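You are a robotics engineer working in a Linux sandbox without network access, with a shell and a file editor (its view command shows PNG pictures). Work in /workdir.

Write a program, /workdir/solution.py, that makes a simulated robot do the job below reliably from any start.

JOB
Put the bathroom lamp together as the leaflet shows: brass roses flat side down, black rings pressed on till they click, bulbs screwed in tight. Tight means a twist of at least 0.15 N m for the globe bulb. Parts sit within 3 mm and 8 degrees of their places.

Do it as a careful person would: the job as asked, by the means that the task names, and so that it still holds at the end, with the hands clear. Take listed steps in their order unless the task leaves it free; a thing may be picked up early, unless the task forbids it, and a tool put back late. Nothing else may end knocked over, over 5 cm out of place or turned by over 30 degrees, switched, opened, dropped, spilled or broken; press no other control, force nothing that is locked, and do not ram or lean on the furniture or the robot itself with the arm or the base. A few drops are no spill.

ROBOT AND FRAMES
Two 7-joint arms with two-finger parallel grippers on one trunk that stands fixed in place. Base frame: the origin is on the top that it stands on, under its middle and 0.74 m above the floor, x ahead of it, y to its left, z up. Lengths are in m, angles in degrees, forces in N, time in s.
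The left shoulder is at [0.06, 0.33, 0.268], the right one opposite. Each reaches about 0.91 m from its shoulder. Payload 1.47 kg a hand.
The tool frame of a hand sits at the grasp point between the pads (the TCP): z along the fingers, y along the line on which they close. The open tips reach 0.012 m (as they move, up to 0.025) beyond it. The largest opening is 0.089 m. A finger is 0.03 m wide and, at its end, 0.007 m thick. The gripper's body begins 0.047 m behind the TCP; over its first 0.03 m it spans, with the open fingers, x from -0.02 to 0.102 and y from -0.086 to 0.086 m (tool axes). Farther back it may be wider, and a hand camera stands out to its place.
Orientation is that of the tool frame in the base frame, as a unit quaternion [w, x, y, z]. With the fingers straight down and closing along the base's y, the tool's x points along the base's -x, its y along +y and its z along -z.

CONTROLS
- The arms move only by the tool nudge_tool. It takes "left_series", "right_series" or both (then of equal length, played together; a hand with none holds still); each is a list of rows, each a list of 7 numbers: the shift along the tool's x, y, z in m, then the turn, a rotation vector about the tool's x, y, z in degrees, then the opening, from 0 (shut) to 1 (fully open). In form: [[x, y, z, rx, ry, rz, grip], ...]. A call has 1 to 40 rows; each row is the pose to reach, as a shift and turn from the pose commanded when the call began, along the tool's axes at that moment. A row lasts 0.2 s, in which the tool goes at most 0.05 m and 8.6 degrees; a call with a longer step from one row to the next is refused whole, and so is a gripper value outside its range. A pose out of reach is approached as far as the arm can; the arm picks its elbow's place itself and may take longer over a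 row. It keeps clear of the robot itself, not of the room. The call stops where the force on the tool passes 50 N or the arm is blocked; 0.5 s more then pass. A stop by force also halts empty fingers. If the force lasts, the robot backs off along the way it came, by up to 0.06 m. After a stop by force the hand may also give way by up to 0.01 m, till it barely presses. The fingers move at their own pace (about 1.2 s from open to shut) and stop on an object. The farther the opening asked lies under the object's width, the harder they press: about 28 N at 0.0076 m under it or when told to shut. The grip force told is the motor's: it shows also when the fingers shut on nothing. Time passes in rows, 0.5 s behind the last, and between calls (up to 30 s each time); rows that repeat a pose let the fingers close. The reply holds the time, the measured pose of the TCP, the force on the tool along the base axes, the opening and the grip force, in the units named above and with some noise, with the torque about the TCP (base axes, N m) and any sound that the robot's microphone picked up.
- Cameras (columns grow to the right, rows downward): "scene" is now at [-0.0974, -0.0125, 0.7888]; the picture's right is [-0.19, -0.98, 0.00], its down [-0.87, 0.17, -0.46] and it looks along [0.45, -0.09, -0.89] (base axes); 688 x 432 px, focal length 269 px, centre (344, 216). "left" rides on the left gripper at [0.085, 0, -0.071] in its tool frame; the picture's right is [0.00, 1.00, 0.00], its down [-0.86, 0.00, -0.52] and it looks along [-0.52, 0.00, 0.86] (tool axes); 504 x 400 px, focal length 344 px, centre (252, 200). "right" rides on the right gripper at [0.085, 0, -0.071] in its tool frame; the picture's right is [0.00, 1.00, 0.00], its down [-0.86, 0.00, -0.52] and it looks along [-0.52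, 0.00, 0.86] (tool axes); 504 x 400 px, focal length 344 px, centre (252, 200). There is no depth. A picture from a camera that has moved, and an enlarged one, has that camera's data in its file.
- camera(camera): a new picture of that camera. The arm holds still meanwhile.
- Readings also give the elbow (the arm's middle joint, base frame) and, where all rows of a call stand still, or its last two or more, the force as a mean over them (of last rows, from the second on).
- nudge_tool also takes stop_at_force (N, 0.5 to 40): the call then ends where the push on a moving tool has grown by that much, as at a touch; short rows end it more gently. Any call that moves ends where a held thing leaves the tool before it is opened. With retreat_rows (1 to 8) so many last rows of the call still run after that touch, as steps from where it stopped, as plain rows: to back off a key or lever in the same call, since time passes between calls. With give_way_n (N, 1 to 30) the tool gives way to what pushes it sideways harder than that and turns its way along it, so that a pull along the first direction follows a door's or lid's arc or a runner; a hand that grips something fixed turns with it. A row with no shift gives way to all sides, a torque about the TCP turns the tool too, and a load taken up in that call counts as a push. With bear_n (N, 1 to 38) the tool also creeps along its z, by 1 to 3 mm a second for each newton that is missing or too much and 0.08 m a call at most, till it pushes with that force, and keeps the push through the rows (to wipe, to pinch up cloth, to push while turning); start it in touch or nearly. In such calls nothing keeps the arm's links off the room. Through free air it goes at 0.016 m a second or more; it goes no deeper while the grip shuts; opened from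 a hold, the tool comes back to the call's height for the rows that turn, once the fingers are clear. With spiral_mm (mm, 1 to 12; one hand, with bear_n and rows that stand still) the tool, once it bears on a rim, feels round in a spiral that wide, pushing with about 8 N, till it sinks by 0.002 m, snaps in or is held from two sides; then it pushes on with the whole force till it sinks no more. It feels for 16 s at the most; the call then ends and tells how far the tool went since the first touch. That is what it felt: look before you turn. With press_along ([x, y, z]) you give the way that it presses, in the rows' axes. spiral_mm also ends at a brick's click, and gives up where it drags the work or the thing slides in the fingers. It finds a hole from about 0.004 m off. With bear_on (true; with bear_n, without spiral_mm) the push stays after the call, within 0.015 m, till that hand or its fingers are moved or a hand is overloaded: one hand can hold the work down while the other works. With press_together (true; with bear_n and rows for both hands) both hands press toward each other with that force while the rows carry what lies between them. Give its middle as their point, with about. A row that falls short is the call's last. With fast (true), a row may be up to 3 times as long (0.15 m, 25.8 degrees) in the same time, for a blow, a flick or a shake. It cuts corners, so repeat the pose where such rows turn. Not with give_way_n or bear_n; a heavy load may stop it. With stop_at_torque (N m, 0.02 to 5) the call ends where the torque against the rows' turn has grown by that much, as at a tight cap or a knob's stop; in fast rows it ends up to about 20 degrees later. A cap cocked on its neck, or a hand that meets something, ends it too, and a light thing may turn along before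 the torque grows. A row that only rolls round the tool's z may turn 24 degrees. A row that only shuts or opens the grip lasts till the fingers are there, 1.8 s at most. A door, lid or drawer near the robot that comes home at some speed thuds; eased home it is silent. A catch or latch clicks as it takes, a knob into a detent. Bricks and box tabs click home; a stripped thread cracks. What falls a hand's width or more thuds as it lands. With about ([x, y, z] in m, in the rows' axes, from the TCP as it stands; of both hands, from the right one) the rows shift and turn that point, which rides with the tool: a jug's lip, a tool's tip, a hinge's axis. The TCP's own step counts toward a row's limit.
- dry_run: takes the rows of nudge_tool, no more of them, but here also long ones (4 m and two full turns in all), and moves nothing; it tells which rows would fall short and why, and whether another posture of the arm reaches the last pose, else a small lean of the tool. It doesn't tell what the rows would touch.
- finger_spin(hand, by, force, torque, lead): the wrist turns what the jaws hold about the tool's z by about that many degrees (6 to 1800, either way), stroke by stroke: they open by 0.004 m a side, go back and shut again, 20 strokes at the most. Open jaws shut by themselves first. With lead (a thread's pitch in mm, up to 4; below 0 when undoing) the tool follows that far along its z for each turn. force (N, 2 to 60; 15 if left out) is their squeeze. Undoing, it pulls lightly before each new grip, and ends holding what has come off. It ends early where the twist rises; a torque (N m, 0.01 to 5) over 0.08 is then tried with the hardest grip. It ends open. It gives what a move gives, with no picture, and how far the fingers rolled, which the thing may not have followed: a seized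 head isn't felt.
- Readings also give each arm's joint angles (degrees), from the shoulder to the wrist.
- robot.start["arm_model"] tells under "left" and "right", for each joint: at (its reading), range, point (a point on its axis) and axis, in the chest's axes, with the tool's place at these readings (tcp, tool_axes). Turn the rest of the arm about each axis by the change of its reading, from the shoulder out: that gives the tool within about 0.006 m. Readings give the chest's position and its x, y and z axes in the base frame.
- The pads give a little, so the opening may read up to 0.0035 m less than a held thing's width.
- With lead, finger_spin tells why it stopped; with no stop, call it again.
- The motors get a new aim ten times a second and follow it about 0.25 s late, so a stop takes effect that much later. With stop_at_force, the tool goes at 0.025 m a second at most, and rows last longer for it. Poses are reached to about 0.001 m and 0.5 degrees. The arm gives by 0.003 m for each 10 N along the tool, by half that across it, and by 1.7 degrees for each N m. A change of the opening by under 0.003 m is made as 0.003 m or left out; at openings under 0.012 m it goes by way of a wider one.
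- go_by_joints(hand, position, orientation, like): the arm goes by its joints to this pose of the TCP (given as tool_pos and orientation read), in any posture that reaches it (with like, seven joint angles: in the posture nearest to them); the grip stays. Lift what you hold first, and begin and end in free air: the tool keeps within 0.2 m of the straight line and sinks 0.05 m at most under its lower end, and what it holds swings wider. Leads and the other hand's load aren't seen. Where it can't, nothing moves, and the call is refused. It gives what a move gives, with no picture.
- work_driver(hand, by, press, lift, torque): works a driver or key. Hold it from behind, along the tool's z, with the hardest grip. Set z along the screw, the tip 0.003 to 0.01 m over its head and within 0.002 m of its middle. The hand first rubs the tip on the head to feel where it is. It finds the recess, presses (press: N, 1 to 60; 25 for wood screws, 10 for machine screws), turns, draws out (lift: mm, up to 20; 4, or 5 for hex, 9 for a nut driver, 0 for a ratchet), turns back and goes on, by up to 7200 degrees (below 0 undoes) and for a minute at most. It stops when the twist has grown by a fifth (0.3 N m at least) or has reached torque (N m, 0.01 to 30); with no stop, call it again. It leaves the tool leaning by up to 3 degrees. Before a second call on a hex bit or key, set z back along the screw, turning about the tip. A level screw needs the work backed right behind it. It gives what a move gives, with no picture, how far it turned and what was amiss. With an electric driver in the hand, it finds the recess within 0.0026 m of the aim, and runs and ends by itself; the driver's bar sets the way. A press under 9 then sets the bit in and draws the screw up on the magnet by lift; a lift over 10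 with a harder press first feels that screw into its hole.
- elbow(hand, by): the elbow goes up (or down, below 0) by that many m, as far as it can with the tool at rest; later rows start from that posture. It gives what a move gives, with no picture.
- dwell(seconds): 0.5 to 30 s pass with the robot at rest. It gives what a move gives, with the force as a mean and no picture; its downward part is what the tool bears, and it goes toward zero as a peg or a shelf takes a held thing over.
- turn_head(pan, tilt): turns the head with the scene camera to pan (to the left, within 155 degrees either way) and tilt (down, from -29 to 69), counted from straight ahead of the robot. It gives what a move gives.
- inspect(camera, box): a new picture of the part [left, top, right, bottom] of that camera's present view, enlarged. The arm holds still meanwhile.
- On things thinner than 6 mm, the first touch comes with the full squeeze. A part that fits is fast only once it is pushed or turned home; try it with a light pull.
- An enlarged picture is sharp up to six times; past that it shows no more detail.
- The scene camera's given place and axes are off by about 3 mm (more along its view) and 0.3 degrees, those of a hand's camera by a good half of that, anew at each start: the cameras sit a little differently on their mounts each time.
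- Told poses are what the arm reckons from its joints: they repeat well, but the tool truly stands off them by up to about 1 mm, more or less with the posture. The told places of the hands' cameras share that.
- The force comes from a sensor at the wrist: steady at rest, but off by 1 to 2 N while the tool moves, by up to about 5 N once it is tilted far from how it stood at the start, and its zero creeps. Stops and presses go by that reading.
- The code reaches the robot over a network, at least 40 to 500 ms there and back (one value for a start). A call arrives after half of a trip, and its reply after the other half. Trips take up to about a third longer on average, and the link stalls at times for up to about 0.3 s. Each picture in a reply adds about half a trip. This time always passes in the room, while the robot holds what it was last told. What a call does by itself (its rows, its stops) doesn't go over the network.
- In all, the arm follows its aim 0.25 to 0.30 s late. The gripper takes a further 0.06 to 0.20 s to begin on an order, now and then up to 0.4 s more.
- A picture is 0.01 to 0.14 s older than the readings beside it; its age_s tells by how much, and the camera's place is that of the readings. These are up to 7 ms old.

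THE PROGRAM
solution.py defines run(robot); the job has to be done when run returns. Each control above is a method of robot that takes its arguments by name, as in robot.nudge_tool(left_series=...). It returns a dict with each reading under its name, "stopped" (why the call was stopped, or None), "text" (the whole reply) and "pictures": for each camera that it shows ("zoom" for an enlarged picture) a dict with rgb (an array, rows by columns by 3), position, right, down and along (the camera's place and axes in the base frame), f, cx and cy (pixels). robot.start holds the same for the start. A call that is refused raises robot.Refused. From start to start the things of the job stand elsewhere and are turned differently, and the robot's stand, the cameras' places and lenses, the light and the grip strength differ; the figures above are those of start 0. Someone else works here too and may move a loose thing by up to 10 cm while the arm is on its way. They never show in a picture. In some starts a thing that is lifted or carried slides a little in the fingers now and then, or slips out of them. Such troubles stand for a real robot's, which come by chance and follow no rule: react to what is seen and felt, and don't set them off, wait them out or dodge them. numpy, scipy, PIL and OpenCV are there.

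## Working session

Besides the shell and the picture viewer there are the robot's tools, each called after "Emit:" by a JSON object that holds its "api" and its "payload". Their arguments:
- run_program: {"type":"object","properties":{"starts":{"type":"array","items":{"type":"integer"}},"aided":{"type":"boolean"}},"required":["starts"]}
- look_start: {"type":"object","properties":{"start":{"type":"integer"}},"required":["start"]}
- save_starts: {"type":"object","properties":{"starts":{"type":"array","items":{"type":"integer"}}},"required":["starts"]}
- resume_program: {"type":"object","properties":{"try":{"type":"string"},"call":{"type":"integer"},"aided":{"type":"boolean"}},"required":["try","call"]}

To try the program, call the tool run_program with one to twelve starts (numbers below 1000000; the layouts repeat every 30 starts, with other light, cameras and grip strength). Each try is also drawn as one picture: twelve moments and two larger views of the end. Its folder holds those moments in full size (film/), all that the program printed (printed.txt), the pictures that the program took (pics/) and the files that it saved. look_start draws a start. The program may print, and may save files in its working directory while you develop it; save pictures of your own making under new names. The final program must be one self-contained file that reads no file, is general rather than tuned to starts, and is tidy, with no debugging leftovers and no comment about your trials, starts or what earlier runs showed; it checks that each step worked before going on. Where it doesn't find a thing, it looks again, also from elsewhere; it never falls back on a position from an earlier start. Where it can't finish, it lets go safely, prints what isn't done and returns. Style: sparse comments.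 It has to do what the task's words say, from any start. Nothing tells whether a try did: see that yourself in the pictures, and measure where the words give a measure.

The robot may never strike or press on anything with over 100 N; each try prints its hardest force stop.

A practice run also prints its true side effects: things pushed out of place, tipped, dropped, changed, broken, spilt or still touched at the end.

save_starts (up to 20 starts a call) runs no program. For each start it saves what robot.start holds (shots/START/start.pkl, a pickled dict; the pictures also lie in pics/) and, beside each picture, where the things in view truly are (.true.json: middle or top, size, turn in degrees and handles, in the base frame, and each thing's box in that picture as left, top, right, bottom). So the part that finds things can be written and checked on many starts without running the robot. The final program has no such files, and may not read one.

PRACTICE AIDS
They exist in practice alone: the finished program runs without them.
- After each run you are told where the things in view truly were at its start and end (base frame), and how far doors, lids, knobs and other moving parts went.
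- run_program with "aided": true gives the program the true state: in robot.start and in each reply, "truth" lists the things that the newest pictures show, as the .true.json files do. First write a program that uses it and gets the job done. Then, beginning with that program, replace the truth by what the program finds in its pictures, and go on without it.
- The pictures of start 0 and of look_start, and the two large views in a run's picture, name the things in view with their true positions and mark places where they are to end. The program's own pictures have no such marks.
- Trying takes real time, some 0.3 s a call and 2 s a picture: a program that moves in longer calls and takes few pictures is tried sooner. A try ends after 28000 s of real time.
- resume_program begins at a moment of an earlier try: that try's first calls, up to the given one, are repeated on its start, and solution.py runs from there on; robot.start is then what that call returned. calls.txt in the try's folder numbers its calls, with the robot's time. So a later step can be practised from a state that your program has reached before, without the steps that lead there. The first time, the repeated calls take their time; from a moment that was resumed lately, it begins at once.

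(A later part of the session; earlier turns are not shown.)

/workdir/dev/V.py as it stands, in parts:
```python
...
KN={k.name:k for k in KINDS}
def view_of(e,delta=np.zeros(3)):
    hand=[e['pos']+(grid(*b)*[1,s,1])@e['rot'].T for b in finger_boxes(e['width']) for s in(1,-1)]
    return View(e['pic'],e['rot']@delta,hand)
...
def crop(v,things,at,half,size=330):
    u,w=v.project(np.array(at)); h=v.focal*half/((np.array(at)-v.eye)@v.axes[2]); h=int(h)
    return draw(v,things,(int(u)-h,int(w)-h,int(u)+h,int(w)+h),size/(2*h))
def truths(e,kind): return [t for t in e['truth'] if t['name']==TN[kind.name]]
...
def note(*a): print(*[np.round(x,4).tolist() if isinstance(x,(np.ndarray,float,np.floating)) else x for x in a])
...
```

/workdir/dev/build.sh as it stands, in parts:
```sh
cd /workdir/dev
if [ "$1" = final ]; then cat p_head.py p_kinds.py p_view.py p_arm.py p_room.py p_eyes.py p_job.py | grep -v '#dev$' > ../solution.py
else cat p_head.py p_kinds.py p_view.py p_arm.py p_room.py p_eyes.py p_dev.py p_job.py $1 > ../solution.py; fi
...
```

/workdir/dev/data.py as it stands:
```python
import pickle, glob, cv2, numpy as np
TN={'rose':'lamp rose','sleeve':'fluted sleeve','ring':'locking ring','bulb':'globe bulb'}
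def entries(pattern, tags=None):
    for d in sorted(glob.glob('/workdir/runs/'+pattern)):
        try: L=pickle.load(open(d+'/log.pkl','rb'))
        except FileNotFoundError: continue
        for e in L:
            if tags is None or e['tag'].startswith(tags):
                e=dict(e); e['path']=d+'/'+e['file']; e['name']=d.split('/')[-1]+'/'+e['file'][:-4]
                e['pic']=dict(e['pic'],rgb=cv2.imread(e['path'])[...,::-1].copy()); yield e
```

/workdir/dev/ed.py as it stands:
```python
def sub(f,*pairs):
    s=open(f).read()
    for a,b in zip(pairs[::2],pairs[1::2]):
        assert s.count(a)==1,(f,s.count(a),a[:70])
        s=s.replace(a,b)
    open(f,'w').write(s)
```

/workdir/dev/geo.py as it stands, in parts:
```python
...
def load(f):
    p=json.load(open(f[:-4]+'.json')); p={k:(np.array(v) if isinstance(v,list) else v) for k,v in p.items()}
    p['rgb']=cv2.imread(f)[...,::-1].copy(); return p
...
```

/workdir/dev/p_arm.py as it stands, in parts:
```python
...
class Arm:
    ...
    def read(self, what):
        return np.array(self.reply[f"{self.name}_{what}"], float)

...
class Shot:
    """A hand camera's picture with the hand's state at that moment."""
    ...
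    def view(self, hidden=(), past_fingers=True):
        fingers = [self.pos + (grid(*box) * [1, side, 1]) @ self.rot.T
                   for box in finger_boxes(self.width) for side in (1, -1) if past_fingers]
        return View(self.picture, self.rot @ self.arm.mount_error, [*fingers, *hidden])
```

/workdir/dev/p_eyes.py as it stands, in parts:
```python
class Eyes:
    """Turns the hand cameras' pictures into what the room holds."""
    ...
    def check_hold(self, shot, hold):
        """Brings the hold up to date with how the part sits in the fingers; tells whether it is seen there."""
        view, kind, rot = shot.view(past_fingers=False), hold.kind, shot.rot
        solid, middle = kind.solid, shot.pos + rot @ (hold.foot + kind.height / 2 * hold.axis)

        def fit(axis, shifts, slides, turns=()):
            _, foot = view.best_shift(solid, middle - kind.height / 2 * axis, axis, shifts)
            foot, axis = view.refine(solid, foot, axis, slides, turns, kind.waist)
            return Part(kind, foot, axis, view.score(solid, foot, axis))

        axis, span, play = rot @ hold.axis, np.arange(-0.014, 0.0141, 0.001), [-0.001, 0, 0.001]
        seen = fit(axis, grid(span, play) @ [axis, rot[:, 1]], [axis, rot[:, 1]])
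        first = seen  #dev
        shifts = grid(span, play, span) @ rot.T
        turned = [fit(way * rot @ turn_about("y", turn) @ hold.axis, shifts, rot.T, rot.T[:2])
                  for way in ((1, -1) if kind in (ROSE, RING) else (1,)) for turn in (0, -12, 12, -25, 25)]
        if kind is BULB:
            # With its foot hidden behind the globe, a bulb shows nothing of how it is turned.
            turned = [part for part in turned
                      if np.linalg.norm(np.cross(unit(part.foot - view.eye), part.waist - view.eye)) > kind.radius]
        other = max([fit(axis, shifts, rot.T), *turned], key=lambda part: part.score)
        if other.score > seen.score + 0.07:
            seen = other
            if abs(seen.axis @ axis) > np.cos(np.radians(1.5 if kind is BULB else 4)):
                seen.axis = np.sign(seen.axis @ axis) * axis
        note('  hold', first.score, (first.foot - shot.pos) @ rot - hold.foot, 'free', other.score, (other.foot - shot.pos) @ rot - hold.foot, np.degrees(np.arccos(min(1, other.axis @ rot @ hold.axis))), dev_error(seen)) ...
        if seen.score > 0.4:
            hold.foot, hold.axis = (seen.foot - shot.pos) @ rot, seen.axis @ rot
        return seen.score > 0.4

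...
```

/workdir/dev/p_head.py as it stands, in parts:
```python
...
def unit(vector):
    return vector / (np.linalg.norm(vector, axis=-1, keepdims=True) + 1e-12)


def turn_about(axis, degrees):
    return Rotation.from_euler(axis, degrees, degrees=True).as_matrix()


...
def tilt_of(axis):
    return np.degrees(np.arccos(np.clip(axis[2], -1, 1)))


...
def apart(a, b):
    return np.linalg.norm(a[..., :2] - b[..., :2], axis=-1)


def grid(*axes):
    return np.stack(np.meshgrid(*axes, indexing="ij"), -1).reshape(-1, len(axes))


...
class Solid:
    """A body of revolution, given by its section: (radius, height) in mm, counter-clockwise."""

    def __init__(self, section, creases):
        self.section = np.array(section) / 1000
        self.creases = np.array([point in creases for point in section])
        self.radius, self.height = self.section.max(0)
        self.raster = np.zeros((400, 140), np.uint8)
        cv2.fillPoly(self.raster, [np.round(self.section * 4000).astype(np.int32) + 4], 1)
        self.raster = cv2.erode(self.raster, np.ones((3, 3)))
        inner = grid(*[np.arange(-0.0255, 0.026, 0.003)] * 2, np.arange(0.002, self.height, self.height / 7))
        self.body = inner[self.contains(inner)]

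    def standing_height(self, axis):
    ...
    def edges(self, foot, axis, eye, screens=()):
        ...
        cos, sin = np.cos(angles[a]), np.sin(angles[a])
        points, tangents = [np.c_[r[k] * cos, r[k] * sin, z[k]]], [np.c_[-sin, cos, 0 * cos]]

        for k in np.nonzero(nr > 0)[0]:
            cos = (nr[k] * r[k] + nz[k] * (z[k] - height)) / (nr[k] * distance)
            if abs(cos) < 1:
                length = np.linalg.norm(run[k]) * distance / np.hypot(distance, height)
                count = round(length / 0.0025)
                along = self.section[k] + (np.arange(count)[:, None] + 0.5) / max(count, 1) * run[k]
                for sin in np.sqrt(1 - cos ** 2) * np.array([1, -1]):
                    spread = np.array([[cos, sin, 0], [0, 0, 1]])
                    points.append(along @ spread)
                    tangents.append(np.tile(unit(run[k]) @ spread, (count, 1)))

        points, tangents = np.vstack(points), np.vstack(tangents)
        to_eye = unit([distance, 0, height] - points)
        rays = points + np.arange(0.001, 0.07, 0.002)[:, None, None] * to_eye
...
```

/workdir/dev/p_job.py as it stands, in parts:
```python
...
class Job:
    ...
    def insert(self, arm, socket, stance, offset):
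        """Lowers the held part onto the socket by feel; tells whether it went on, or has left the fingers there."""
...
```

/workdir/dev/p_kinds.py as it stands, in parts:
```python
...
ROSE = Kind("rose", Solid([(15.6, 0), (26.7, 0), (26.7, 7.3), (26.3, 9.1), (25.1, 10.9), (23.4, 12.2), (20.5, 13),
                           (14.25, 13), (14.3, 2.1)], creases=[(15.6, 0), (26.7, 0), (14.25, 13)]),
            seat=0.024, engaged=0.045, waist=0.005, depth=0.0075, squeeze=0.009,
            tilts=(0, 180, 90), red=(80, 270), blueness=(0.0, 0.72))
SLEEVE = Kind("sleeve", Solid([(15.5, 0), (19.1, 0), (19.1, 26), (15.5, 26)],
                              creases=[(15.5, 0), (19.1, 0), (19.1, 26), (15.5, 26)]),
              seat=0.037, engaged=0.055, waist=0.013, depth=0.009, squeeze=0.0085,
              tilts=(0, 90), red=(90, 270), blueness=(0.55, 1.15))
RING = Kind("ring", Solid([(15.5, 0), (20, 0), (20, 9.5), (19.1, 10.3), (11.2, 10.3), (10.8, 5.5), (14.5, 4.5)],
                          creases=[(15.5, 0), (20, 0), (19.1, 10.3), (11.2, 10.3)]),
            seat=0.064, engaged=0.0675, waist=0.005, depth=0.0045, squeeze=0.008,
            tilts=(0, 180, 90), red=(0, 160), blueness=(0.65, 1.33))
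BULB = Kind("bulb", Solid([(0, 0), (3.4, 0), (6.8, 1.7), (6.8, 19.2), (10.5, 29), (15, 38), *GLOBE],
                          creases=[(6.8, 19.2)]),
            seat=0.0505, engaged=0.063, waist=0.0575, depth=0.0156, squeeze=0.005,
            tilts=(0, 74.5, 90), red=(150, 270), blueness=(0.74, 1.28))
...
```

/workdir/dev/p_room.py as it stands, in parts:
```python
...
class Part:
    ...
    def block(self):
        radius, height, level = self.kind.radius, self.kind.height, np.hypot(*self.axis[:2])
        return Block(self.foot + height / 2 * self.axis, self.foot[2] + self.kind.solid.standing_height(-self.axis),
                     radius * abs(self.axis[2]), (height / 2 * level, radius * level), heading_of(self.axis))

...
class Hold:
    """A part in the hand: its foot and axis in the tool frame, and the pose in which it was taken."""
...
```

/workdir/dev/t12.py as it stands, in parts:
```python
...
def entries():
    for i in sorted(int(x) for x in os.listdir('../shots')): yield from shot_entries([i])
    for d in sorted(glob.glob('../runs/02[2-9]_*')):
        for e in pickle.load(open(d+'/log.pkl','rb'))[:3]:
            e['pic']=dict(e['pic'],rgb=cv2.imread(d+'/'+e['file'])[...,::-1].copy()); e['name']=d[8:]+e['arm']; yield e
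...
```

```bash
cd /workdir/dev; cat > t18.py <<'EOF'
import pickle, numpy as np, sys
R=pickle.load(open('hold.pkl','rb'))
mm=lambda v:(np.array(v)*1000).round(1).tolist()
def old(r):
    C=[c for k,c in enumerate(r['C']) if k<2 or not c['hid']]
    o=max(C[1:],key=lambda c:c['score'])
    return o if o['score']>C[0]['score']+.07 else C[0]
n=0
for r in R:
    c=old(r); e=np.linalg.norm(c['err'])
    big=np.linalg.norm(r['tshift'])>.003
    if c is not r['C'][0] or e>.0025 or big:
        f=r['C'][0]
        print(r['name'],r['kind'],'true shift',mm(r['tshift']),'tilt %.0f'%r['ttilt'],'| first %.2f'%f['score'],'err',mm(f['err']),'| chosen' if c is not f else '',*(('%.2f'%c['score'],'ang %.0f'%c['ang'],'mid',mm(c['mid']),'err',mm(c['err']),'tilt %.0f'%c['tilt'],c['col']) if c is not f else ()))
for k in ('rose','sleeve','ring','bulb'):
    S=[r for r in R if r['kind']==k]
    d=np.array([max(c['score'] for c in r['C'][1:])-r['C'][0]['score'] for r in S]); s=np.array([r['C'][0]['score'] for r in S])
    print(k,len(S),'first',np.percentile(s,[0,5,50,100]).round(2),'gain',np.percentile(d,[50,90,97,100]).round(2),'col',np.mean([r['C'][0]['col'] for r in S]))
EOF
python3 t18.py
```

```text
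021_start18/d012_carry_to rose true shift [-1.0, -1.2, 3.9] tilt 0 | first 0.70 err [1.0, 1.3, -1.4] | chosen 0.90 ang 0 mid [-2.2, -0.1, 4.4] err [-1.1, 1.1, 0.4] tilt 1 True
021_start18/d014_carry_to rose true shift [-1.2, -0.8, 4.6] tilt 0 | first 0.76 err [1.2, 0.5, -1.3] | chosen 0.88 ang 0 mid [-1.6, -0.2, 4.6] err [-0.4, 0.6, -0.0] tilt 0 True
021_start18/d017_carry_to rose true shift [-1.4, -1.3, 5.4] tilt 0 | first 0.69 err [1.4, 1.3, -1.2] | chosen 0.92 ang 0 mid [-2.1, -0.1, 6.0] err [-0.7, 1.1, 0.5] tilt 0 True
021_start18/d019_carry_to rose true shift [-2.5, -1.2, 3.1] tilt 0 | first 0.61 err [2.5, 1.3, -2.3] | chosen 0.88 ang 1 mid [-2.8, 0.1, 3.1] err [-0.3, 1.3, 0.0] tilt 1 True
021_start18/d021_carry_to rose true shift [-2.6, -1.3, 4.4] tilt 0 | first 0.54 err [2.6, 1.5, -2.1] | chosen 0.90 ang 0 mid [-3.0, 0.2, 4.7] err [-0.4, 1.4, 0.3] tilt 0 True
021_start18/d024_carry_to rose true shift [-1.4, -0.7, 7.1] tilt 1 | first 0.72 err [1.4, 0.5, -2.2] | chosen 0.88 ang 1 mid [-2.1, -0.2, 6.9] err [-0.8, 0.5, -0.2] tilt 2 True
021_start18/d026_carry_to rose true shift [-0.7, -0.3, 4.1] tilt 0 | first 0.71 err [0.7, 0.4, -2.0] | chosen 0.87 ang 0 mid [-1.9, 0.1, 3.8] err [-1.2, 0.4, -0.4] tilt 0 True
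021_start18/d028_carry_to rose true shift [-2.1, -0.8, 4.7] tilt 0 | first 0.69 err [2.1, 1.1, -1.4] | chosen 0.89 ang 0 mid [-2.1, 0.2, 5.0] err [0.0, 1.0, 0.3] tilt 0 True
021_start18/d031_carry_to rose true shift [-0.3, -0.5, 5.8] tilt 0 | first 0.76 err [0.3, 0.9, -0.4] 
021_start18/d033_carry_to rose true shift [-1.6, -0.9, 5.4] tilt 0 | first 0.69 err [1.6, 0.8, -1.5] | chosen 0.85 ang 0 mid [-2.0, -0.0, 5.5] err [-0.3, 0.9, 0.1] tilt 0 True
021_start18/d035_carry_to rose true shift [-1.3, -1.2, 3.2] tilt 0 | first 0.73 err [1.3, 1.4, -1.1] | chosen 0.87 ang 1 mid [-2.2, 0.2, 4.0] err [-0.9, 1.4, 0.8] tilt 0 True
021_start18/d038_carry_to rose true shift [-0.6, -1.0, 6.0] tilt 0 | first 0.66 err [0.6, 1.2, -0.8] | chosen 0.85 ang 0 mid [-1.9, 0.1, 6.8] err [-1.3, 1.1, 0.7] tilt 0 True
021_start18/d040_carry_to rose true shift [-0.2, -0.4, 3.5] tilt 1 | first 0.78 err [0.2, 0.3, -0.8] 
021_start18/d042_carry_to rose true shift [-1.5, -0.7, 4.4] tilt 1 | first 0.66 err [1.5, 1.2, -1.7] | chosen 0.79 ang 0 mid [-1.8, 0.6, 4.3] err [-0.2, 1.3, -0.1] tilt 0 True
021_start18/d045_carry_to rose true shift [-2.5, -1.3, 6.7] tilt 0 | first 0.63 err [2.5, 1.3, -1.8] | chosen 0.94 ang 0 mid [-2.9, 0.0, 7.2] err [-0.3, 1.3, 0.5] tilt 0 True
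021_start18/d047_carry_to rose true shift [-2.1, -0.7, 3.5] tilt 0 | first 0.55 err [2.1, 1.3, -1.8] | chosen 0.79 ang 0 mid [-2.3, 0.5, 3.7] err [-0.1, 1.2, 0.2] tilt 0 True
021_start18/d049_carry_to rose true shift [-0.2, -0.6, 6.8] tilt 1 | first 0.67 err [0.2, -0.1, -1.6] | chosen 0.82 ang 0 mid [-1.5, -0.7, 6.5] err [-1.3, -0.1, -0.3] tilt 0 True
021_start18/d052_carry_to rose true shift [0.3, -0.8, 8.3] tilt 0 | first 0.89 err [-0.3, 0.7, -1.0] 
021_start18/d054_carry_to rose true shift [-1.0, -1.1, 3.7] tilt 0 | first 0.68 err [1.0, 0.9, -1.1] | chosen 0.85 ang 1 mid [-2.2, -0.2, 4.5] err [-1.1, 0.9, 0.8] tilt 1 True
021_start18/d057_carry_to rose true shift [-2.2, -0.6, 8.1] tilt 0 | first 0.55 err [2.2, 0.6, -2.5] | chosen 0.85 ang 0 mid [-3.0, -0.2, 8.2] err [-0.8, 0.4, 0.1] tilt 1 True
021_start18/d058_carry_to rose true shift [-2.1, -0.9, -1.2] tilt 19 | first 0.17 err [2.1, 0.8, -1.0] | chosen 0.84 ang 21 mid [-2.9, 0.1, -1.7] err [-0.8, 1.1, -0.4] tilt 21 True
021_start18/d059_carry_to rose true shift [-1.3, -1.0, 1.9] tilt 3 | first 0.45 err [1.3, 1.2, -1.8] | chosen 0.80 ang 1 mid [-2.7, 0.1, 2.5] err [-1.4, 1.2, 0.6] tilt 3 True
021_start18/d062_carry_to rose true shift [-1.2, -0.2, 4.1] tilt 0 | first 0.61 err [1.2, -0.7, -1.3] | chosen 0.81 ang 0 mid [-2.0, -0.8, 4.7] err [-0.8, -0.6, 0.5] tilt 0 True
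021_start18/d068_carry_to rose true shift [-1.2, -0.6, 4.7] tilt 0 | first 0.67 err [1.2, 1.0, -1.6] | chosen 0.87 ang 0 mid [-1.9, 0.2, 4.7] err [-0.7, 0.8, -0.1] tilt 0 True
021_start18/d070_carry_to rose true shift [-1.4, -0.6, 4.7] tilt 0 | first 0.70 err [1.4, 0.7, -1.2] | chosen 0.83 ang 0 mid [-1.8, 0.0, 5.0] err [-0.4, 0.7, 0.3] tilt 0 True
021_start18/d080_carry_to rose true shift [-1.4, -0.6, 4.3] tilt 0 | first 0.67 err [1.4, 0.5, -1.5] | chosen 0.85 ang 0 mid [-1.8, -0.1, 4.3] err [-0.4, 0.5, 0.0] tilt 0 True
021_start18/d083_carry_to rose true shift [-2.9, -0.2, 4.7] tilt 0 | first 0.55 err [2.9, 0.1, -2.0] | chosen 0.85 ang 0 mid [-2.5, -0.2, 4.8] err [0.4, 0.0, 0.0] tilt 0 True
021_start18/d089_carry_to rose true shift [-1.9, -0.9, 4.2] tilt 0 | first 0.55 err [1.9, 1.1, -2.6] | chosen 0.85 ang 0 mid [-2.7, 0.1, 3.9] err [-0.8, 1.0, -0.3] tilt 0 True
021_start18/d091_carry_to rose true shift [-1.4, -0.5, 4.5] tilt 0 | first 0.75 err [1.4, 0.4, -1.0] | chosen 0.86 ang 0 mid [-1.6, -0.2, 4.9] err [-0.2, 0.4, 0.4] tilt 0 True
021_start18/d109_carry_to bulb true shift [0.1, 1.6, -0.8] tilt 4 | first 0.61 err [-0.1, -0.4, -0.7] | chosen 0.78 ang 4 mid [-1.4, 0.9, 1.6] err [-1.5, -0.7, 2.4] tilt 4 True
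022_start18/d036_carry_to ring true shift [0.3, -0.5, 1.0] tilt 0 | first 0.57 err [-0.0, -0.3, -0.1] | chosen 0.65 ang 1 mid [-0.9, -0.8, 2.3] err [-1.2, -0.3, 1.3] tilt 1 True
022_start18/d040_carry_to bulb true shift [-0.3, 0.7, -1.0] tilt 2 | first 0.53 err [0.3, -0.6, 0.6] | chosen 0.77 ang 2 mid [-1.4, 0.0, 0.8] err [-1.2, -0.6, 1.8] tilt 2 True
022_start18/d047_carry_to bulb true shift [-0.5, -0.5, 0.1] tilt 0 | first 0.57 err [0.8, -0.2, 0.9] | chosen 0.78 ang 0 mid [-1.5, -0.8, 2.8] err [-1.0, -0.3, 2.7] tilt 0 False
022_start3/d041_carry_to bulb true shift [1.9, 0.2, 0.5] tilt 1 | first 0.67 err [-1.9, -0.7, 2.6] | chosen 0.79 ang 1 mid [2.1, -0.6, 0.2] err [0.2, -0.8, -0.2] tilt 1 True
022_start3/d048_carry_to bulb true shift [-0.8, 0.3, -0.2] tilt 0 | first 0.64 err [0.8, -0.9, -0.4] | chosen 0.73 ang 0 mid [-0.9, -0.6, 0.1] err [-0.1, -0.9, 0.3] tilt 0 True
023_start17/d010_carry_to rose true shift [0.9, -0.3, -0.5] tilt 0 | first 0.64 err [-0.9, 0.2, 1.3] | chosen 0.74 ang 0 mid [1.6, 0.0, -0.5] err [0.7, 0.3, -0.0] tilt 0 True
023_start17/d013_carry_to rose true shift [0.6, -0.5, -0.6] tilt 1 | first 0.71 err [-0.6, 0.5, 0.6] | chosen 0.84 ang 1 mid [1.1, 0.0, -0.8] err [0.5, 0.5, -0.3] tilt 1 True
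023_start17/d017_carry_to rose true shift [0.8, -0.2, -0.2] tilt 0 | first 0.67 err [-0.8, 0.7, -0.4] | chosen 0.82 ang 0 mid [1.5, 0.4, -1.8] err [0.7, 0.6, -1.7] tilt 0 True
023_start22/d010_carry_to rose true shift [1.0, -0.4, 0.1] tilt 0 | first 0.74 err [-1.0, 1.4, 0.4] | chosen 0.82 ang 1 mid [1.0, 0.9, -0.2] err [-0.0, 1.3, -0.3] tilt 1 True
023_start22/d013_carry_to rose true shift [0.6, 0.2, 5.1] tilt 0 | first 0.81 err [-0.6, 0.5, -0.2] 
023_start22/d040_carry_to bulb true shift [1.7, 0.1, 0.2] tilt 2 | first 0.64 err [-1.7, -0.6, 0.5] | chosen 0.80 ang 2 mid [-0.2, 0.0, 0.9] err [-1.9, -0.1, 0.7] tilt 2 True
023_start22/d044_carry_to bulb true shift [-0.6, -0.6, 0.9] tilt 1 | first 0.41 err [0.6, -0.6, -2.1] | chosen 0.78 ang 1 mid [-2.2, -0.6, 1.9] err [-1.6, -0.0, 1.0] tilt 0 True
023_start22/d048_carry_to bulb true shift [2.3, 0.1, -0.7] tilt 0 | first 0.72 err [-1.9, -0.8, 2.2] 
023_start29/d017_carry_to rose true shift [1.0, -0.4, -0.2] tilt 0 | first 0.63 err [-2.1, 2.2, 2.5] | chosen 0.86 ang 1 mid [2.1, 1.0, -0.3] err [1.0, 1.5, -0.1] tilt 1 True
023_start29/d020_carry_to sleeve true shift [-0.6, 0.1, -0.0] tilt 0 | first 0.54 err [0.6, 0.9, -0.7] | chosen 0.64 ang 0 mid [-2.2, 1.1, 1.1] err [-1.5, 1.0, 1.1] tilt 0 True
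023_start29/d041_carry_to bulb true shift [0.8, 1.1, -0.3] tilt 0 | first 0.79 err [-0.8, -1.6, 2.0] 
023_start29/d044_carry_to bulb true shift [-0.4, 0.9, -1.3] tilt 0 | first 0.62 err [0.4, -1.5, 0.8] | chosen 0.76 ang 1 mid [-1.1, -0.6, 0.8] err [-0.7, -1.5, 2.1] tilt 1 True
023_start6/d010_carry_to rose true shift [-0.4, 0.4, -0.1] tilt 0 | first 0.72 err [0.4, -0.7, -0.8] | chosen 0.79 ang 0 mid [-0.9, -0.4, -0.0] err [-0.5, -0.7, 0.0] tilt 0 True
024_start0/d020_carry_to rose true shift [-1.5, -0.3, 1.8] tilt 1 | first 0.62 err [1.3, 0.3, -2.1] | chosen 0.76 ang 1 mid [-1.8, 0.1, 1.5] err [-0.4, 0.3, -0.3] tilt 1 True
024_start0/d038_carry_to ring true shift [-0.7, -0.0, 0.3] tilt 20 | first 0.74 err [0.4, -0.1, 0.1] | chosen 0.84 ang 0 mid [-0.5, -0.3, -0.6] err [0.2, -0.3, -0.9] tilt 20 True
024_start0/d052_carry_to bulb true shift [0.6, 0.1, -0.7] tilt 1 | first 0.61 err [-0.6, -0.4, 0.8] | chosen 0.70 ang 1 mid [-0.7, -0.4, 0.6] err [-1.3, -0.5, 1.4] tilt 1 False
024_start1/d046_carry_to bulb true shift [-1.4, 0.4, 1.2] tilt 0 | first 0.42 err [1.2, -0.4, -2.0] | chosen 0.72 ang 0 mid [-2.1, -0.4, 1.2] err [-0.6, -0.8, 0.0] tilt 0 True
024_start5/d053_carry_to bulb true shift [-1.1, -0.1, 0.8] tilt 1 | first 0.47 err [1.1, 0.3, -1.3] | chosen 0.77 ang 1 mid [-2.0, 0.2, 0.7] err [-1.0, 0.3, -0.1] tilt 1 True
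024_start5/d057_carry_to bulb true shift [-0.7, -0.1, -0.5] tilt 1 | first 0.54 err [0.5, -0.0, -0.4] | chosen 0.79 ang 1 mid [-2.1, 0.1, 0.4] err [-1.3, 0.2, 0.9] tilt 1 False
024_start7/d043_carry_to bulb true shift [-0.6, -0.4, -0.1] tilt 1 | first 0.53 err [0.6, 0.4, 0.6] | chosen 0.74 ang 1 mid [-1.6, -0.1, 1.5] err [-1.0, 0.3, 1.6] tilt 1 True
024_start7/d046_carry_to bulb true shift [2.1, 0.7, 0.4] tilt 1 | first 0.77 err [-2.1, -0.5, 1.4] 
025_start11/d010_carry_to rose true shift [1.4, -0.5, -0.8] tilt 0 | first 0.57 err [-1.4, 1.6, 1.7] | chosen 0.75 ang 1 mid [2.2, 1.3, -1.1] err [0.8, 1.8, -0.2] tilt 0 True
025_start11/d047_carry_to bulb true shift [0.3, 0.5, 0.7] tilt 0 | first 0.67 err [-0.3, -0.7, -0.4] | chosen 0.76 ang 1 mid [-0.5, -0.3, 0.8] err [-0.8, -0.7, 0.1] tilt 0 True
025_start2/d011_carry_to rose true shift [1.8, -0.8, -1.1] tilt 10 | first 0.46 err [-1.8, 0.5, 0.3] | chosen 0.89 ang 11 mid [1.6, -0.2, -0.9] err [-0.2, 0.6, 0.1] tilt 11 True
025_start2/d023_carry_to sleeve true shift [-0.9, 0.2, -1.0] tilt 0 | first 0.60 err [0.9, 1.0, -0.5] | chosen 0.67 ang 0 mid [-1.4, 1.1, -0.4] err [-0.5, 0.9, 0.6] tilt 0 True
025_start2/d045_carry_to bulb true shift [1.5, 0.3, 1.0] tilt 1 | first 0.69 err [-1.5, -0.2, 0.7] | chosen 0.79 ang 1 mid [0.1, 0.4, 1.7] err [-1.5, 0.1, 0.8] tilt 1 True
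025_start2/d048_carry_to bulb true shift [0.1, -0.2, -0.4] tilt 1 | first 0.59 err [-0.2, 0.6, 0.2] | chosen 0.68 ang 1 mid [-0.9, 0.1, 0.7] err [-1.1, 0.3, 1.2] tilt 1 False
025_start4/d042_carry_to bulb true shift [-2.3, -0.3, 0.7] tilt 0 | first 0.54 err [2.3, 0.5, -2.2] | chosen 0.80 ang 0 mid [-2.0, 0.2, 1.4] err [0.3, 0.5, 0.7] tilt 0 True
025_start4/d046_carry_to bulb true shift [-1.1, 0.2, -1.0] tilt 0 | first 0.53 err [1.1, 0.2, -0.4] | chosen 0.72 ang 1 mid [-1.2, 0.4, -0.5] err [-0.1, 0.1, 0.5] tilt 1 True
025_start8/d040_carry_to bulb true shift [-0.0, -0.1, -1.3] tilt 0 | first 0.68 err [0.0, 0.6, 0.1] | chosen 0.76 ang 0 mid [-0.9, 0.5, -0.6] err [-0.9, 0.6, 0.7] tilt 0 True
025_start8/d046_carry_to bulb true shift [0.0, 0.1, 0.8] tilt 0 | first 0.64 err [-0.0, 0.1, -0.9] | chosen 0.80 ang 1 mid [-1.5, 0.3, 1.0] err [-1.5, 0.2, 0.2] tilt 1 True
025_start9/d040_carry_to bulb true shift [-0.5, 0.0, -1.1] tilt 1 | first 0.78 err [0.5, 0.3, 0.0] | chosen 0.88 ang 1 mid [-1.0, 0.2, -0.4] err [-0.5, 0.1, 0.8] tilt 1 False
025_start9/d043_carry_to bulb true shift [-0.8, -0.1, 0.1] tilt 1 | first 0.55 err [0.8, 0.0, 0.4] | chosen 0.78 ang 1 mid [-1.7, 0.0, 1.8] err [-0.9, 0.1, 1.7] tilt 1 True
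025_start9/d046_carry_to bulb true shift [1.8, -0.7, -0.2] tilt 0 | first 0.75 err [-1.4, 1.2, 1.9] 
026_start17/d010_turn_over rose true shift [0.8, -0.6, 0.2] tilt 90 | first 0.37 err [-0.8, 0.8, -0.6] | chosen 0.78 ang 179 mid [1.2, 0.6, -1.3] err [0.4, 1.2, -1.5] tilt 89 True
026_start17/d026_turn_over ring true shift [0.2, -0.1, 1.0] tilt 90 | first 0.30 err [-0.2, 0.1, 0.7] | chosen 0.66 ang 179 mid [1.9, 0.5, -1.2] err [1.7, 0.6, -2.2] tilt 91 True
026_start17/d033_carry_to ring true shift [-3.1, -0.3, 0.7] tilt 1 | first 0.72 err [3.1, 0.7, -2.9] 
027_start12/d026_turn_over rose true shift [-1.9, 0.3, -2.0] tilt 91 | first 0.72 err [1.9, -1.0, -3.9] 
027_start12/d027_carry_to rose true shift [-2.5, -0.7, -2.0] tilt 0 | first 0.71 err [2.5, 0.8, -0.6] 
027_start12/d034_carry_to sleeve true shift [-0.9, 0.8, -1.3] tilt 0 | first 0.56 err [0.9, -1.6, -1.7] | chosen 0.64 ang 1 mid [-1.5, -0.8, -1.8] err [-0.6, -1.6, -0.5] tilt 0 True
027_start12/d082_carry_to bulb true shift [-2.3, -2.4, 0.2] tilt 53 | first 0.34 err [0.1, -0.5, -1.0] 
027_start13/d017_carry_to rose true shift [0.7, -0.3, 0.2] tilt 0 | first 0.75 err [-0.7, 0.6, -0.5] | chosen 0.83 ang 0 mid [1.2, 0.3, -1.3] err [0.5, 0.6, -1.5] tilt 0 True
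027_start13/d026_carry_to rose true shift [-3.5, -0.1, 3.6] tilt 16 | first 0.64 err [2.7, 0.1, -2.2] | chosen 0.86 ang 10 mid [-2.0, 0.1, 1.9] err [1.5, 0.2, -1.7] tilt 14 True
027_start13/d042_carry_to sleeve true shift [1.3, -0.6, 0.4] tilt 150 | first 0.70 err [-1.6, -0.4, -0.7] | chosen 0.88 ang 5 mid [2.3, -1.1, 0.3] err [1.0, -0.5, -0.2] tilt 29 False
027_start13/d086_carry_to bulb true shift [-1.7, -1.5, -4.3] tilt 65 | first 0.64 err [1.0, 1.8, 4.5] | chosen 0.75 ang 0 mid [-1.5, 0.3, 1.4] err [0.2, 1.8, 5.7] tilt 50 True
027_start13/d087_carry_to bulb true shift [-2.9, -0.2, -11.3] tilt 65 | first 0.75 err [2.7, -0.2, 11.4] 
027_start13/d113_carry_to bulb true shift [-0.2, -0.4, -0.6] tilt 2 | first 0.54 err [0.2, 0.8, -0.2] | chosen 0.70 ang 3 mid [-0.7, -0.1, -0.3] err [-0.5, 0.3, 0.3] tilt 2 True
027_start13/d119_carry_to bulb true shift [-0.9, -0.0, 0.5] tilt 39 | first 0.43 err [1.1, 0.3, -0.4] | chosen 0.67 ang 2 mid [-2.0, 0.6, 1.5] err [-1.0, 0.6, 1.0] tilt 41 False
028_start15/d016_carry_to rose true shift [0.0, -0.2, 0.4] tilt 0 | first 0.66 err [0.5, 0.7, 0.9] | chosen 0.78 ang 2 mid [-0.4, 0.5, 2.4] err [-0.5, 0.6, 2.0] tilt 1 True
028_start15/d030_carry_to sleeve true shift [-0.5, -0.4, -1.5] tilt 29 | first 0.66 err [-0.3, 0.2, 1.0] | chosen 0.73 ang 0 mid [-3.5, -0.6, 2.1] err [-3.0, -0.2, 3.6] tilt 30 False
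028_start15/d031_carry_to sleeve true shift [3.8, -0.3, -3.4] tilt 30 | first 0.71 err [-4.0, 0.5, 3.3] 
028_start15/d035_carry_to ring true shift [1.0, 1.3, -0.1] tilt 0 | first 0.67 err [-1.0, -0.9, 1.1] | chosen 0.77 ang 152 mid [-16.6, 0.2, -11.6] err [-17.6, -1.1, -11.5] tilt 153 False
028_start15/d036_turn_over ring true shift [16.2, 0.9, 11.0] tilt 62 | first 0.21 err [-9.8, -1.7, 1.3] | chosen 0.70 ang 152 mid [17.6, -0.1, 11.6] err [1.4, -1.1, 0.6] tilt 63 True
028_start15/d039_carry_to ring true shift [-0.6, 0.8, -0.2] tilt 1 | first 0.66 err [0.6, -0.8, -0.5] | chosen 0.75 ang 28 mid [-15.8, 0.2, -12.3] err [-15.2, -0.6, -12.1] tilt 28 False
028_start15/d051_carry_to bulb true shift [0.2, 0.4, 0.8] tilt 14 | first 0.54 err [0.8, 0.2, 0.4] | chosen 0.67 ang 4 mid [0.1, 0.5, 1.7] err [-0.1, 0.1, 0.9] tilt 18 False
rose 99 first [0.17 0.55 0.75 0.89] gain [0.04 0.25 0.36 0.68] col 1.0
sleeve 60 first [0.52 0.54 0.65 0.87] gain [0.02 0.06 0.09 0.18] col 0.9
ring 61 first [0.21 0.57 0.73 0.88] gain [0.02 0.07 0.15 0.49] col 1.0
bulb 58 first [0.34 0.43 0.69 0.81] gain [0.04 0.24 0.29 0.37] col 0.6896551724137931
```

```bash
cd /workdir/dev; cat > /tmp/e.py <<'EOF'
import sys; sys.path.insert(0,'/workdir/dev')
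from ed import sub
sub('p_head.py', '''    """A body of revolution, given by its section: (radius, height) in mm, counter-clockwise."""

    def __init__(self, section, creases):
        self.section = np.array(section) / 1000
''','''    """A body of revolution, given by its section: (radius, height) in mm, counter-clockwise."""

    def __init__(self, section, creases, ribs=0.0):
        self.section, self.ribs = np.array(section) / 1000, np.array([ribs, 0]) / 1000
''',
'''along = self.section[k] + (np.arange''','''along = self.section[k] + self.ribs + (np.arange''')
sub('p_kinds.py','''creases=[(15.5, 0), (19.1, 0), (19.1, 26), (15.5, 26)]),''','''creases=[(15.5, 0), (19.1, 0), (19.1, 26), (15.5, 26)], ribs=0.7),''')
s=open('p_eyes.py').read()
a=s.index('        axis, span, play = rot @ hold.axis'); b=s.index("        note('  hold'")
s=s[:a]+'''        def likelihood(part):
            shift, turn = np.linalg.norm(part.block.centre - middle), np.degrees(np.arccos(min(part.axis @ axis, 1)))
            return part.score - 10 * max(shift - 0.004, 0) - 0.002 * min(turn, 40)

        axis, play = rot @ hold.axis, [-0.001, 0, 0.001]
        short, long = np.arange(-0.003, 0.0031, 0.001), np.arange(-0.014, 0.0141, 0.001)
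        seen = max((fit(axis, grid(span, play) @ [axis, rot[:, 1]], [axis, rot[:, 1]]) for span in (short, long)),
                   key=likelihood)
        first = seen  #dev
        shifts = grid(long, play, long) @ rot.T
        turned = [fit(way * rot @ turn_about("y", turn) @ hold.axis, shifts, rot.T, rot.T[:2])
                  for way in ((1, -1) if kind in (ROSE, RING) else (1,)) for turn in (0, -12, 12, -25, 25)]
        if kind is BULB:
            # With its foot hidden behind the globe, a bulb shows nothing of how it is turned.
            turned = [part for part in turned
                      if np.linalg.norm(np.cross(unit(part.foot - view.eye), part.waist - view.eye)) > kind.radius]
        shifted = [fit(axis, grid(span, play, span) @ rot.T, rot.T) for span in (short, long)]
        other = max(shifted + turned, key=likelihood)
        if likelihood(other) > likelihood(seen) + 0.07:
            seen = other
            if abs(seen.axis @ axis) > np.cos(np.radians(1.5 if kind is BULB else 4)):
                seen.axis = np.sign(seen.axis @ axis) * axis
'''+s[b:]
open('p_eyes.py','w').write(s)
EOF
python3 /tmp/e.py; cat > t19.py <<'EOF'
import V, sys, pickle, types
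from V import *
from multiprocessing import Pool
V.note=lambda *a:None; V.dev_error=lambda p:''
def work(e):
    if not e.get('hold'): return None
    kind=KN[e['hold'][0]]; foot,hax=e['hold'][1:]
    T=truths(e,kind)
    if not T: return None
    rot=e['rot']; pos=e['pos']; middle=pos+rot@(foot+kind.height/2*hax)
    t=min(T,key=lambda t:np.linalg.norm(middle-t['centre']))
    if np.linalg.norm(middle-t['centre'])>0.04: return None
    shot=Shot(types.SimpleNamespace(mount_error=e['delta']),e['pic'],pos,rot,e['width'])
    h=Hold(kind,foot.copy(),hax.copy(),None)
    ok=Eyes(None).check_hold(shot,h)
    return dict(name=e['name'],kind=kind.name,ok=ok,err=(pos+rot@(h.foot+kind.height/2*h.axis)-t['centre'])@rot,tilt=tilt_of(rot@h.axis),ttilt=t['tilt'],slant=h.slant,tshift=(np.array(t['centre'])-middle)@rot)
if __name__=='__main__':
    E=list(entries(sys.argv[1],('carry_to','turn_over')))
    if len(sys.argv)>2: E=[e for e in E if e['hold'] and e['hold'][0]==sys.argv[2]]
    with Pool(2) as p: R=[r for r in p.map(work,E,chunksize=4) if r]
    mm=lambda v:(np.array(v)*1000).round(1).tolist()
    for r in R:
        dt=abs(r['tilt']-r['ttilt']); dt=min(dt,abs(180-r['tilt']-r['ttilt'])) if r['kind']=='sleeve' else dt
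        if not r['ok'] or np.linalg.norm(r['err'])>.003 or dt>4 or (r['kind']=='sleeve' and r['slant']>20): print(r['name'],r['kind'],r['ok'],'err',mm(r['err']),'tilt %.0f/%.0f slant %.0f'%(r['tilt'],r['ttilt'],r['slant']),'true shift',mm(r['tshift']))
    for k in KN:
        e=np.array([r['err'] for r in R if r['kind']==k and r['slant']<20])
        if len(e): print(k,len(e),mm(e.mean(0)),mm(e.std(0)))
EOF
time OMP_NUM_THREADS=1 timeout 570 python3 t19.py '02[0-8]_*'
```

```text
022_start3/d026_carry_to sleeve True err [-0.7, 0.9, -0.1] tilt 0/0 slant 25 true shift [0.5, -0.1, -0.1]
023_start22/d025_carry_to sleeve True err [-1.1, 0.8, 1.2] tilt 0/0 slant 25 true shift [1.3, 0.2, -0.8]
023_start22/d048_carry_to bulb True err [-1.9, -0.8, 2.2] tilt 0/0 slant 15 true shift [2.3, 0.1, -0.7]
023_start29/d044_carry_to bulb True err [-0.8, -2.2, 2.1] tilt 0/0 slant 0 true shift [-0.4, 0.9, -1.3]
024_start0/d029_carry_to sleeve True err [-0.8, -0.2, 1.1] tilt 0/0 slant 25 true shift [-0.6, 0.6, -0.7]
024_start5/d035_carry_to sleeve True err [0.4, 0.4, -0.7] tilt 0/0 slant 25 true shift [-0.3, 0.5, 0.8]
025_start4/d027_carry_to sleeve True err [1.4, 1.1, -1.3] tilt 0/0 slant 25 true shift [-1.6, -1.0, 0.8]
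026_start17/d033_carry_to ring True err [3.1, 0.7, -2.9] tilt 0/1 slant 0 true shift [-3.1, -0.3, 0.7]
027_start12/d026_turn_over rose True err [1.9, -1.0, -3.9] tilt 90/91 slant 180 true shift [-1.9, 0.3, -2.0]
027_start12/d082_carry_to bulb False err [2.3, 2.4, -0.2] tilt 56/53 slant 75 true shift [-2.3, -2.4, 0.2]
027_start13/d041_carry_to sleeve True err [-0.2, -0.3, -0.1] tilt 30/150 slant 55 true shift [0.3, -0.1, 0.2]
027_start13/d042_carry_to sleeve True err [-0.2, -0.5, 1.0] tilt 29/150 slant 54 true shift [1.3, -0.6, 0.4]
027_start13/d086_carry_to bulb True err [0.2, 1.8, 5.7] tilt 50/65 slant 74 true shift [-1.7, -1.5, -4.3]
027_start13/d087_carry_to bulb True err [2.7, -0.2, 11.4] tilt 27/65 slant 52 true shift [-2.9, -0.2, -11.3]
028_start15/d030_carry_to sleeve True err [-3.4, 0.1, 3.9] tilt 30/29 slant 55 true shift [-0.5, -0.4, -1.5]
028_start15/d031_carry_to sleeve True err [-4.0, 0.8, 3.3] tilt 30/30 slant 55 true shift [3.8, -0.3, -3.4]
028_start15/d051_carry_to bulb True err [-0.1, 0.1, 0.9] tilt 18/14 slant 43 true shift [0.2, 0.4, 0.8]
rose 87 [-0.1, 0.4, -0.2] [0.7, 0.7, 0.7]
sleeve 51 [-0.4, 0.4, -0.0] [0.7, 0.8, 0.7]
ring 54 [0.2, -0.0, 0.2] [1.0, 0.6, 0.9]
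bulb 51 [-0.7, -0.3, 1.0] [0.8, 0.7, 0.7]p_eyes:187: RuntimeWarning: invalid value encountered in arccos

real	0m55.196s
user	1m38.934s
sys	0m8.785s
```

```bash
cd /workdir/dev; python3 - <<'EOF'
from ed import sub
sub('p_eyes.py','''            shift, turn = np.linalg.norm(part.block.centre - middle), np.degrees(np.arccos(min(part.axis @ axis, 1)))
            return part.score - 10 * max(shift - 0.004, 0) - 0.002 * min(turn, 40)''','''            shift, turn = np.linalg.norm(part.block.centre - middle), np.linalg.norm(part.axis - axis)
            return part.score - 10 * max(shift - 0.004, 0) - 0.12 * min(turn, 0.7)''')
EOF
cat > t20.py <<'EOF'
import V, sys, pickle, types
from V import *
V.dev_error=lambda p:''
ims=[]
for e in entries('02[78]_start1[35]',('carry_to',)):
    if e['name'][-13:-9] not in ('d030','d031','d041','d042') or e['hold'][0]!='sleeve': continue
    kind=SLEEVE; foot,hax=e['hold'][1:]; rot=e['rot']; pos=e['pos']
    middle=pos+rot@(foot+kind.height/2*hax)
    t=min(truths(e,kind),key=lambda t:np.linalg.norm(middle-t['centre']))
    shot=Shot(types.SimpleNamespace(mount_error=e['delta']),e['pic'],pos,rot,e['width'])
    h=Hold(kind,foot.copy(),hax.copy(),None); print(e['name'],hax.round(2),t)
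    Eyes(None).check_hold(shot,h); v=shot.view(past_fingers=False)
    ax=rot@h.axis
    ims+=[crop(v,[],t['centre'],.035),crop(v,[(kind.solid,pos+rot@h.foot,ax)],t['centre'],.035),crop(v,[(kind.solid,np.array(t['centre'])-.013*ax,ax)],t['centre'],.035)]
cv2.imwrite('o.png',np.vstack([np.hstack([cv2.resize(i,(330,330)) for i in ims[k:k+3]]) for k in range(0,len(ims),3)]))
EOF
python3 t20.py
```

```text
027_start13/d041_carry_to [-0.82  0.   -0.57] {'name': 'fluted sleeve', 'centre': [0.366, -0.138, 0.104], 'size': [0.038, 0.038, 0.026], 'yaw': 66.0, 'tilt': 150, 'foot_top_z': [0.083, 0.125]}
  hold 0.8938 [0.0001, -0.0004, 0.0001] free 0.938 [-0.0009, -0.0004, 0.001] 0.815 
027_start13/d042_carry_to [-0.76  0.01 -0.65] {'name': 'fluted sleeve', 'centre': [0.362, -0.146, 0.106], 'size': [0.038, 0.038, 0.026], 'yaw': 55.0, 'tilt': 150, 'foot_top_z': [0.085, 0.126]}
  hold 0.7047 [-0.0003, -0.0011, -0.0002] free 0.9257 [0.0018, -0.0009, 0.0006] 5.0429 
028_start15/d030_carry_to [-0.82 -0.   -0.57] {'name': 'fluted sleeve', 'centre': [0.307, 0.024, 0.104], 'size': [0.038, 0.038, 0.026], 'yaw': -76.0, 'tilt': 29, 'foot_top_z': [0.08, 0.128]}
  hold 0.5773 [-0.0008, -0.0009, -0.0006] free 0.7549 [-0.0039, -0.0003, 0.0024] 0.0 
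028_start15/d031_carry_to [-0.82 -0.   -0.57] {'name': 'fluted sleeve', 'centre': [0.304, 0.025, 0.101], 'size': [0.038, 0.038, 0.026], 'yaw': -76.0, 'tilt': 30, 'foot_top_z': [0.077, 0.125]}
  hold 0.7377 [-0.0001, 0.0005, -0.0001] free 0.793 [-0.0045, 0.0004, 0.0014] 9.239 
```

View /workdir/dev/o.png

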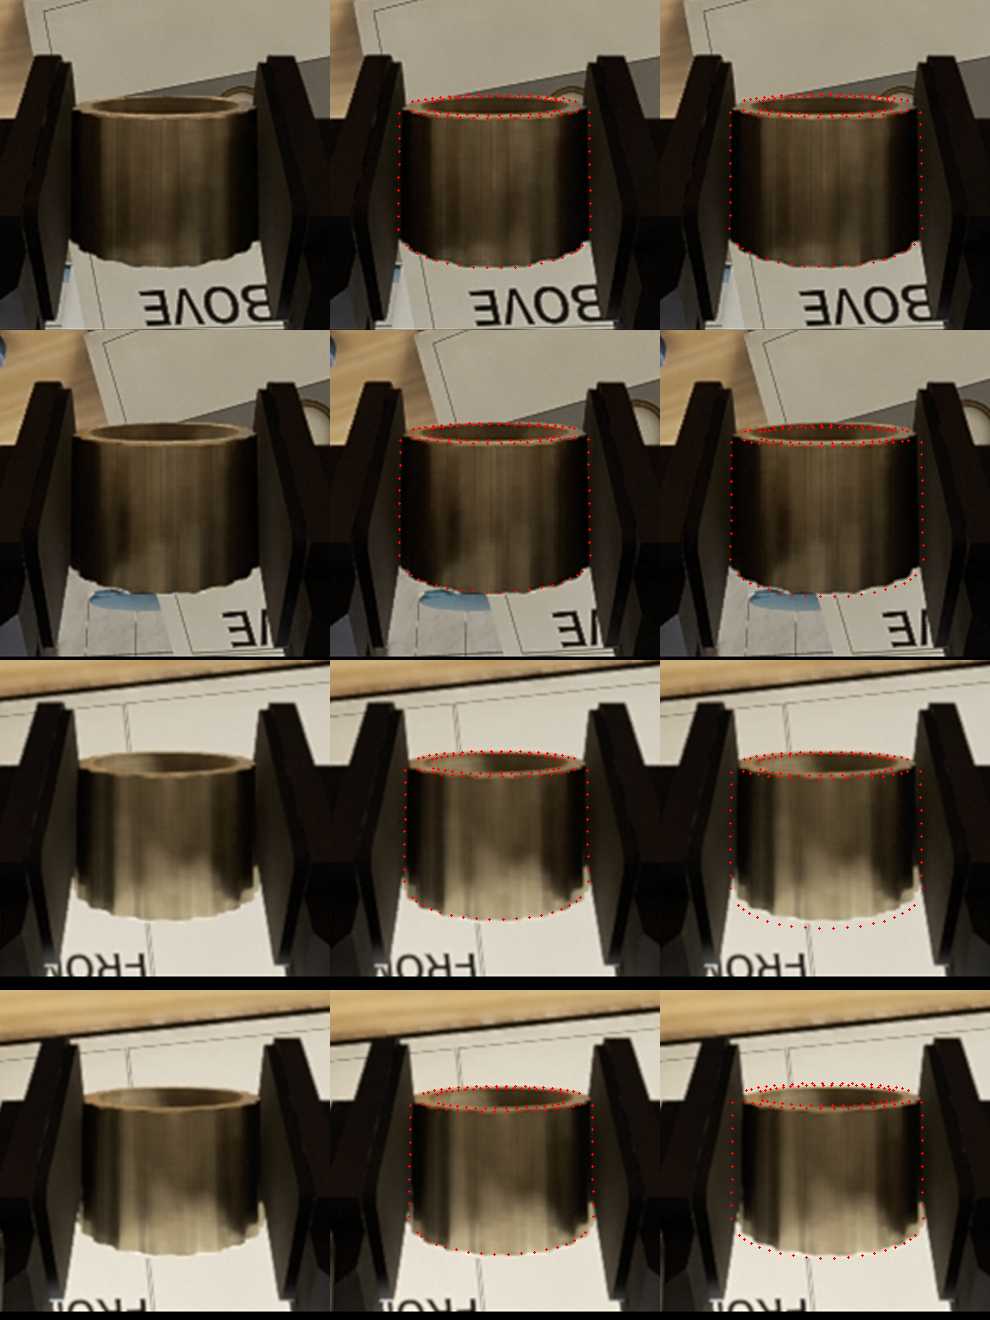

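```bash
cd /workdir/dev; cat > t21.py <<'EOF'
import V, sys, pickle, types
from V import *
ims=[]
for e in entries('02[1-8]_*',('aim_at',)):
    for t in truths(e,SLEEVE):
        if 60<t['tilt']<120 and apart(np.array(t['centre']),e['pos'])<.06:
            v=view_of(e,e['delta']); print(e['name'],t)
            ims.append(cv2.resize(crop(v,[],t['centre'],.032),(330,330)))
ims=ims[:9]
while len(ims)%3: ims.append(ims[0]*0)
cv2.imwrite('o.png',np.vstack([np.hstack(ims[k:k+3]) for k in range(0,len(ims),3)]))
EOF
python3 t21.py
```

```text
027_start12/d043_aim_at {'name': 'fluted sleeve', 'centre': [0.418, 0.255, 0.02], 'size': [0.038, 0.038, 0.026], 'yaw': 127.0, 'tilt': 90, 'foot_top_z': [-0.001, 0.04]}
027_start13/d030_aim_at {'name': 'fluted sleeve', 'centre': [0.391, 0.233, 0.025], 'size': [0.038, 0.038, 0.026], 'yaw': -109.0, 'tilt': 90, 'foot_top_z': [0.001, 0.048]}
027_start13/d032_aim_at {'name': 'fluted sleeve', 'centre': [0.391, 0.233, 0.025], 'size': [0.038, 0.038, 0.026], 'yaw': -109.0, 'tilt': 90, 'foot_top_z': [0.001, 0.048]}
027_start13/d034_aim_at {'name': 'fluted sleeve', 'centre': [0.391, 0.233, 0.025], 'size': [0.038, 0.038, 0.026], 'yaw': -109.0, 'tilt': 90, 'foot_top_z': [0.001, 0.048]}
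027_start13/d036_aim_at {'name': 'fluted sleeve', 'centre': [0.391, 0.233, 0.025], 'size': [0.038, 0.038, 0.026], 'yaw': -109.0, 'tilt': 90, 'foot_top_z': [0.001, 0.048]}
027_start13/d038_aim_at {'name': 'fluted sleeve', 'centre': [0.397, 0.235, 0.024], 'size': [0.038, 0.038, 0.026], 'yaw': -162.0, 'tilt': 90, 'foot_top_z': [0.005, 0.043]}
027_start13/d040_aim_at {'name': 'fluted sleeve', 'centre': [0.396, 0.236, 0.024], 'size': [0.038, 0.038, 0.026], 'yaw': -121.0, 'tilt': 90, 'foot_top_z': [0.005, 0.043]}
028_start15/d029_aim_at {'name': 'fluted sleeve', 'centre': [0.32, 0.1, 0.02], 'size': [0.038, 0.038, 0.026], 'yaw': -111.0, 'tilt': 90, 'foot_top_z': [-0.006, 0.045]}
```

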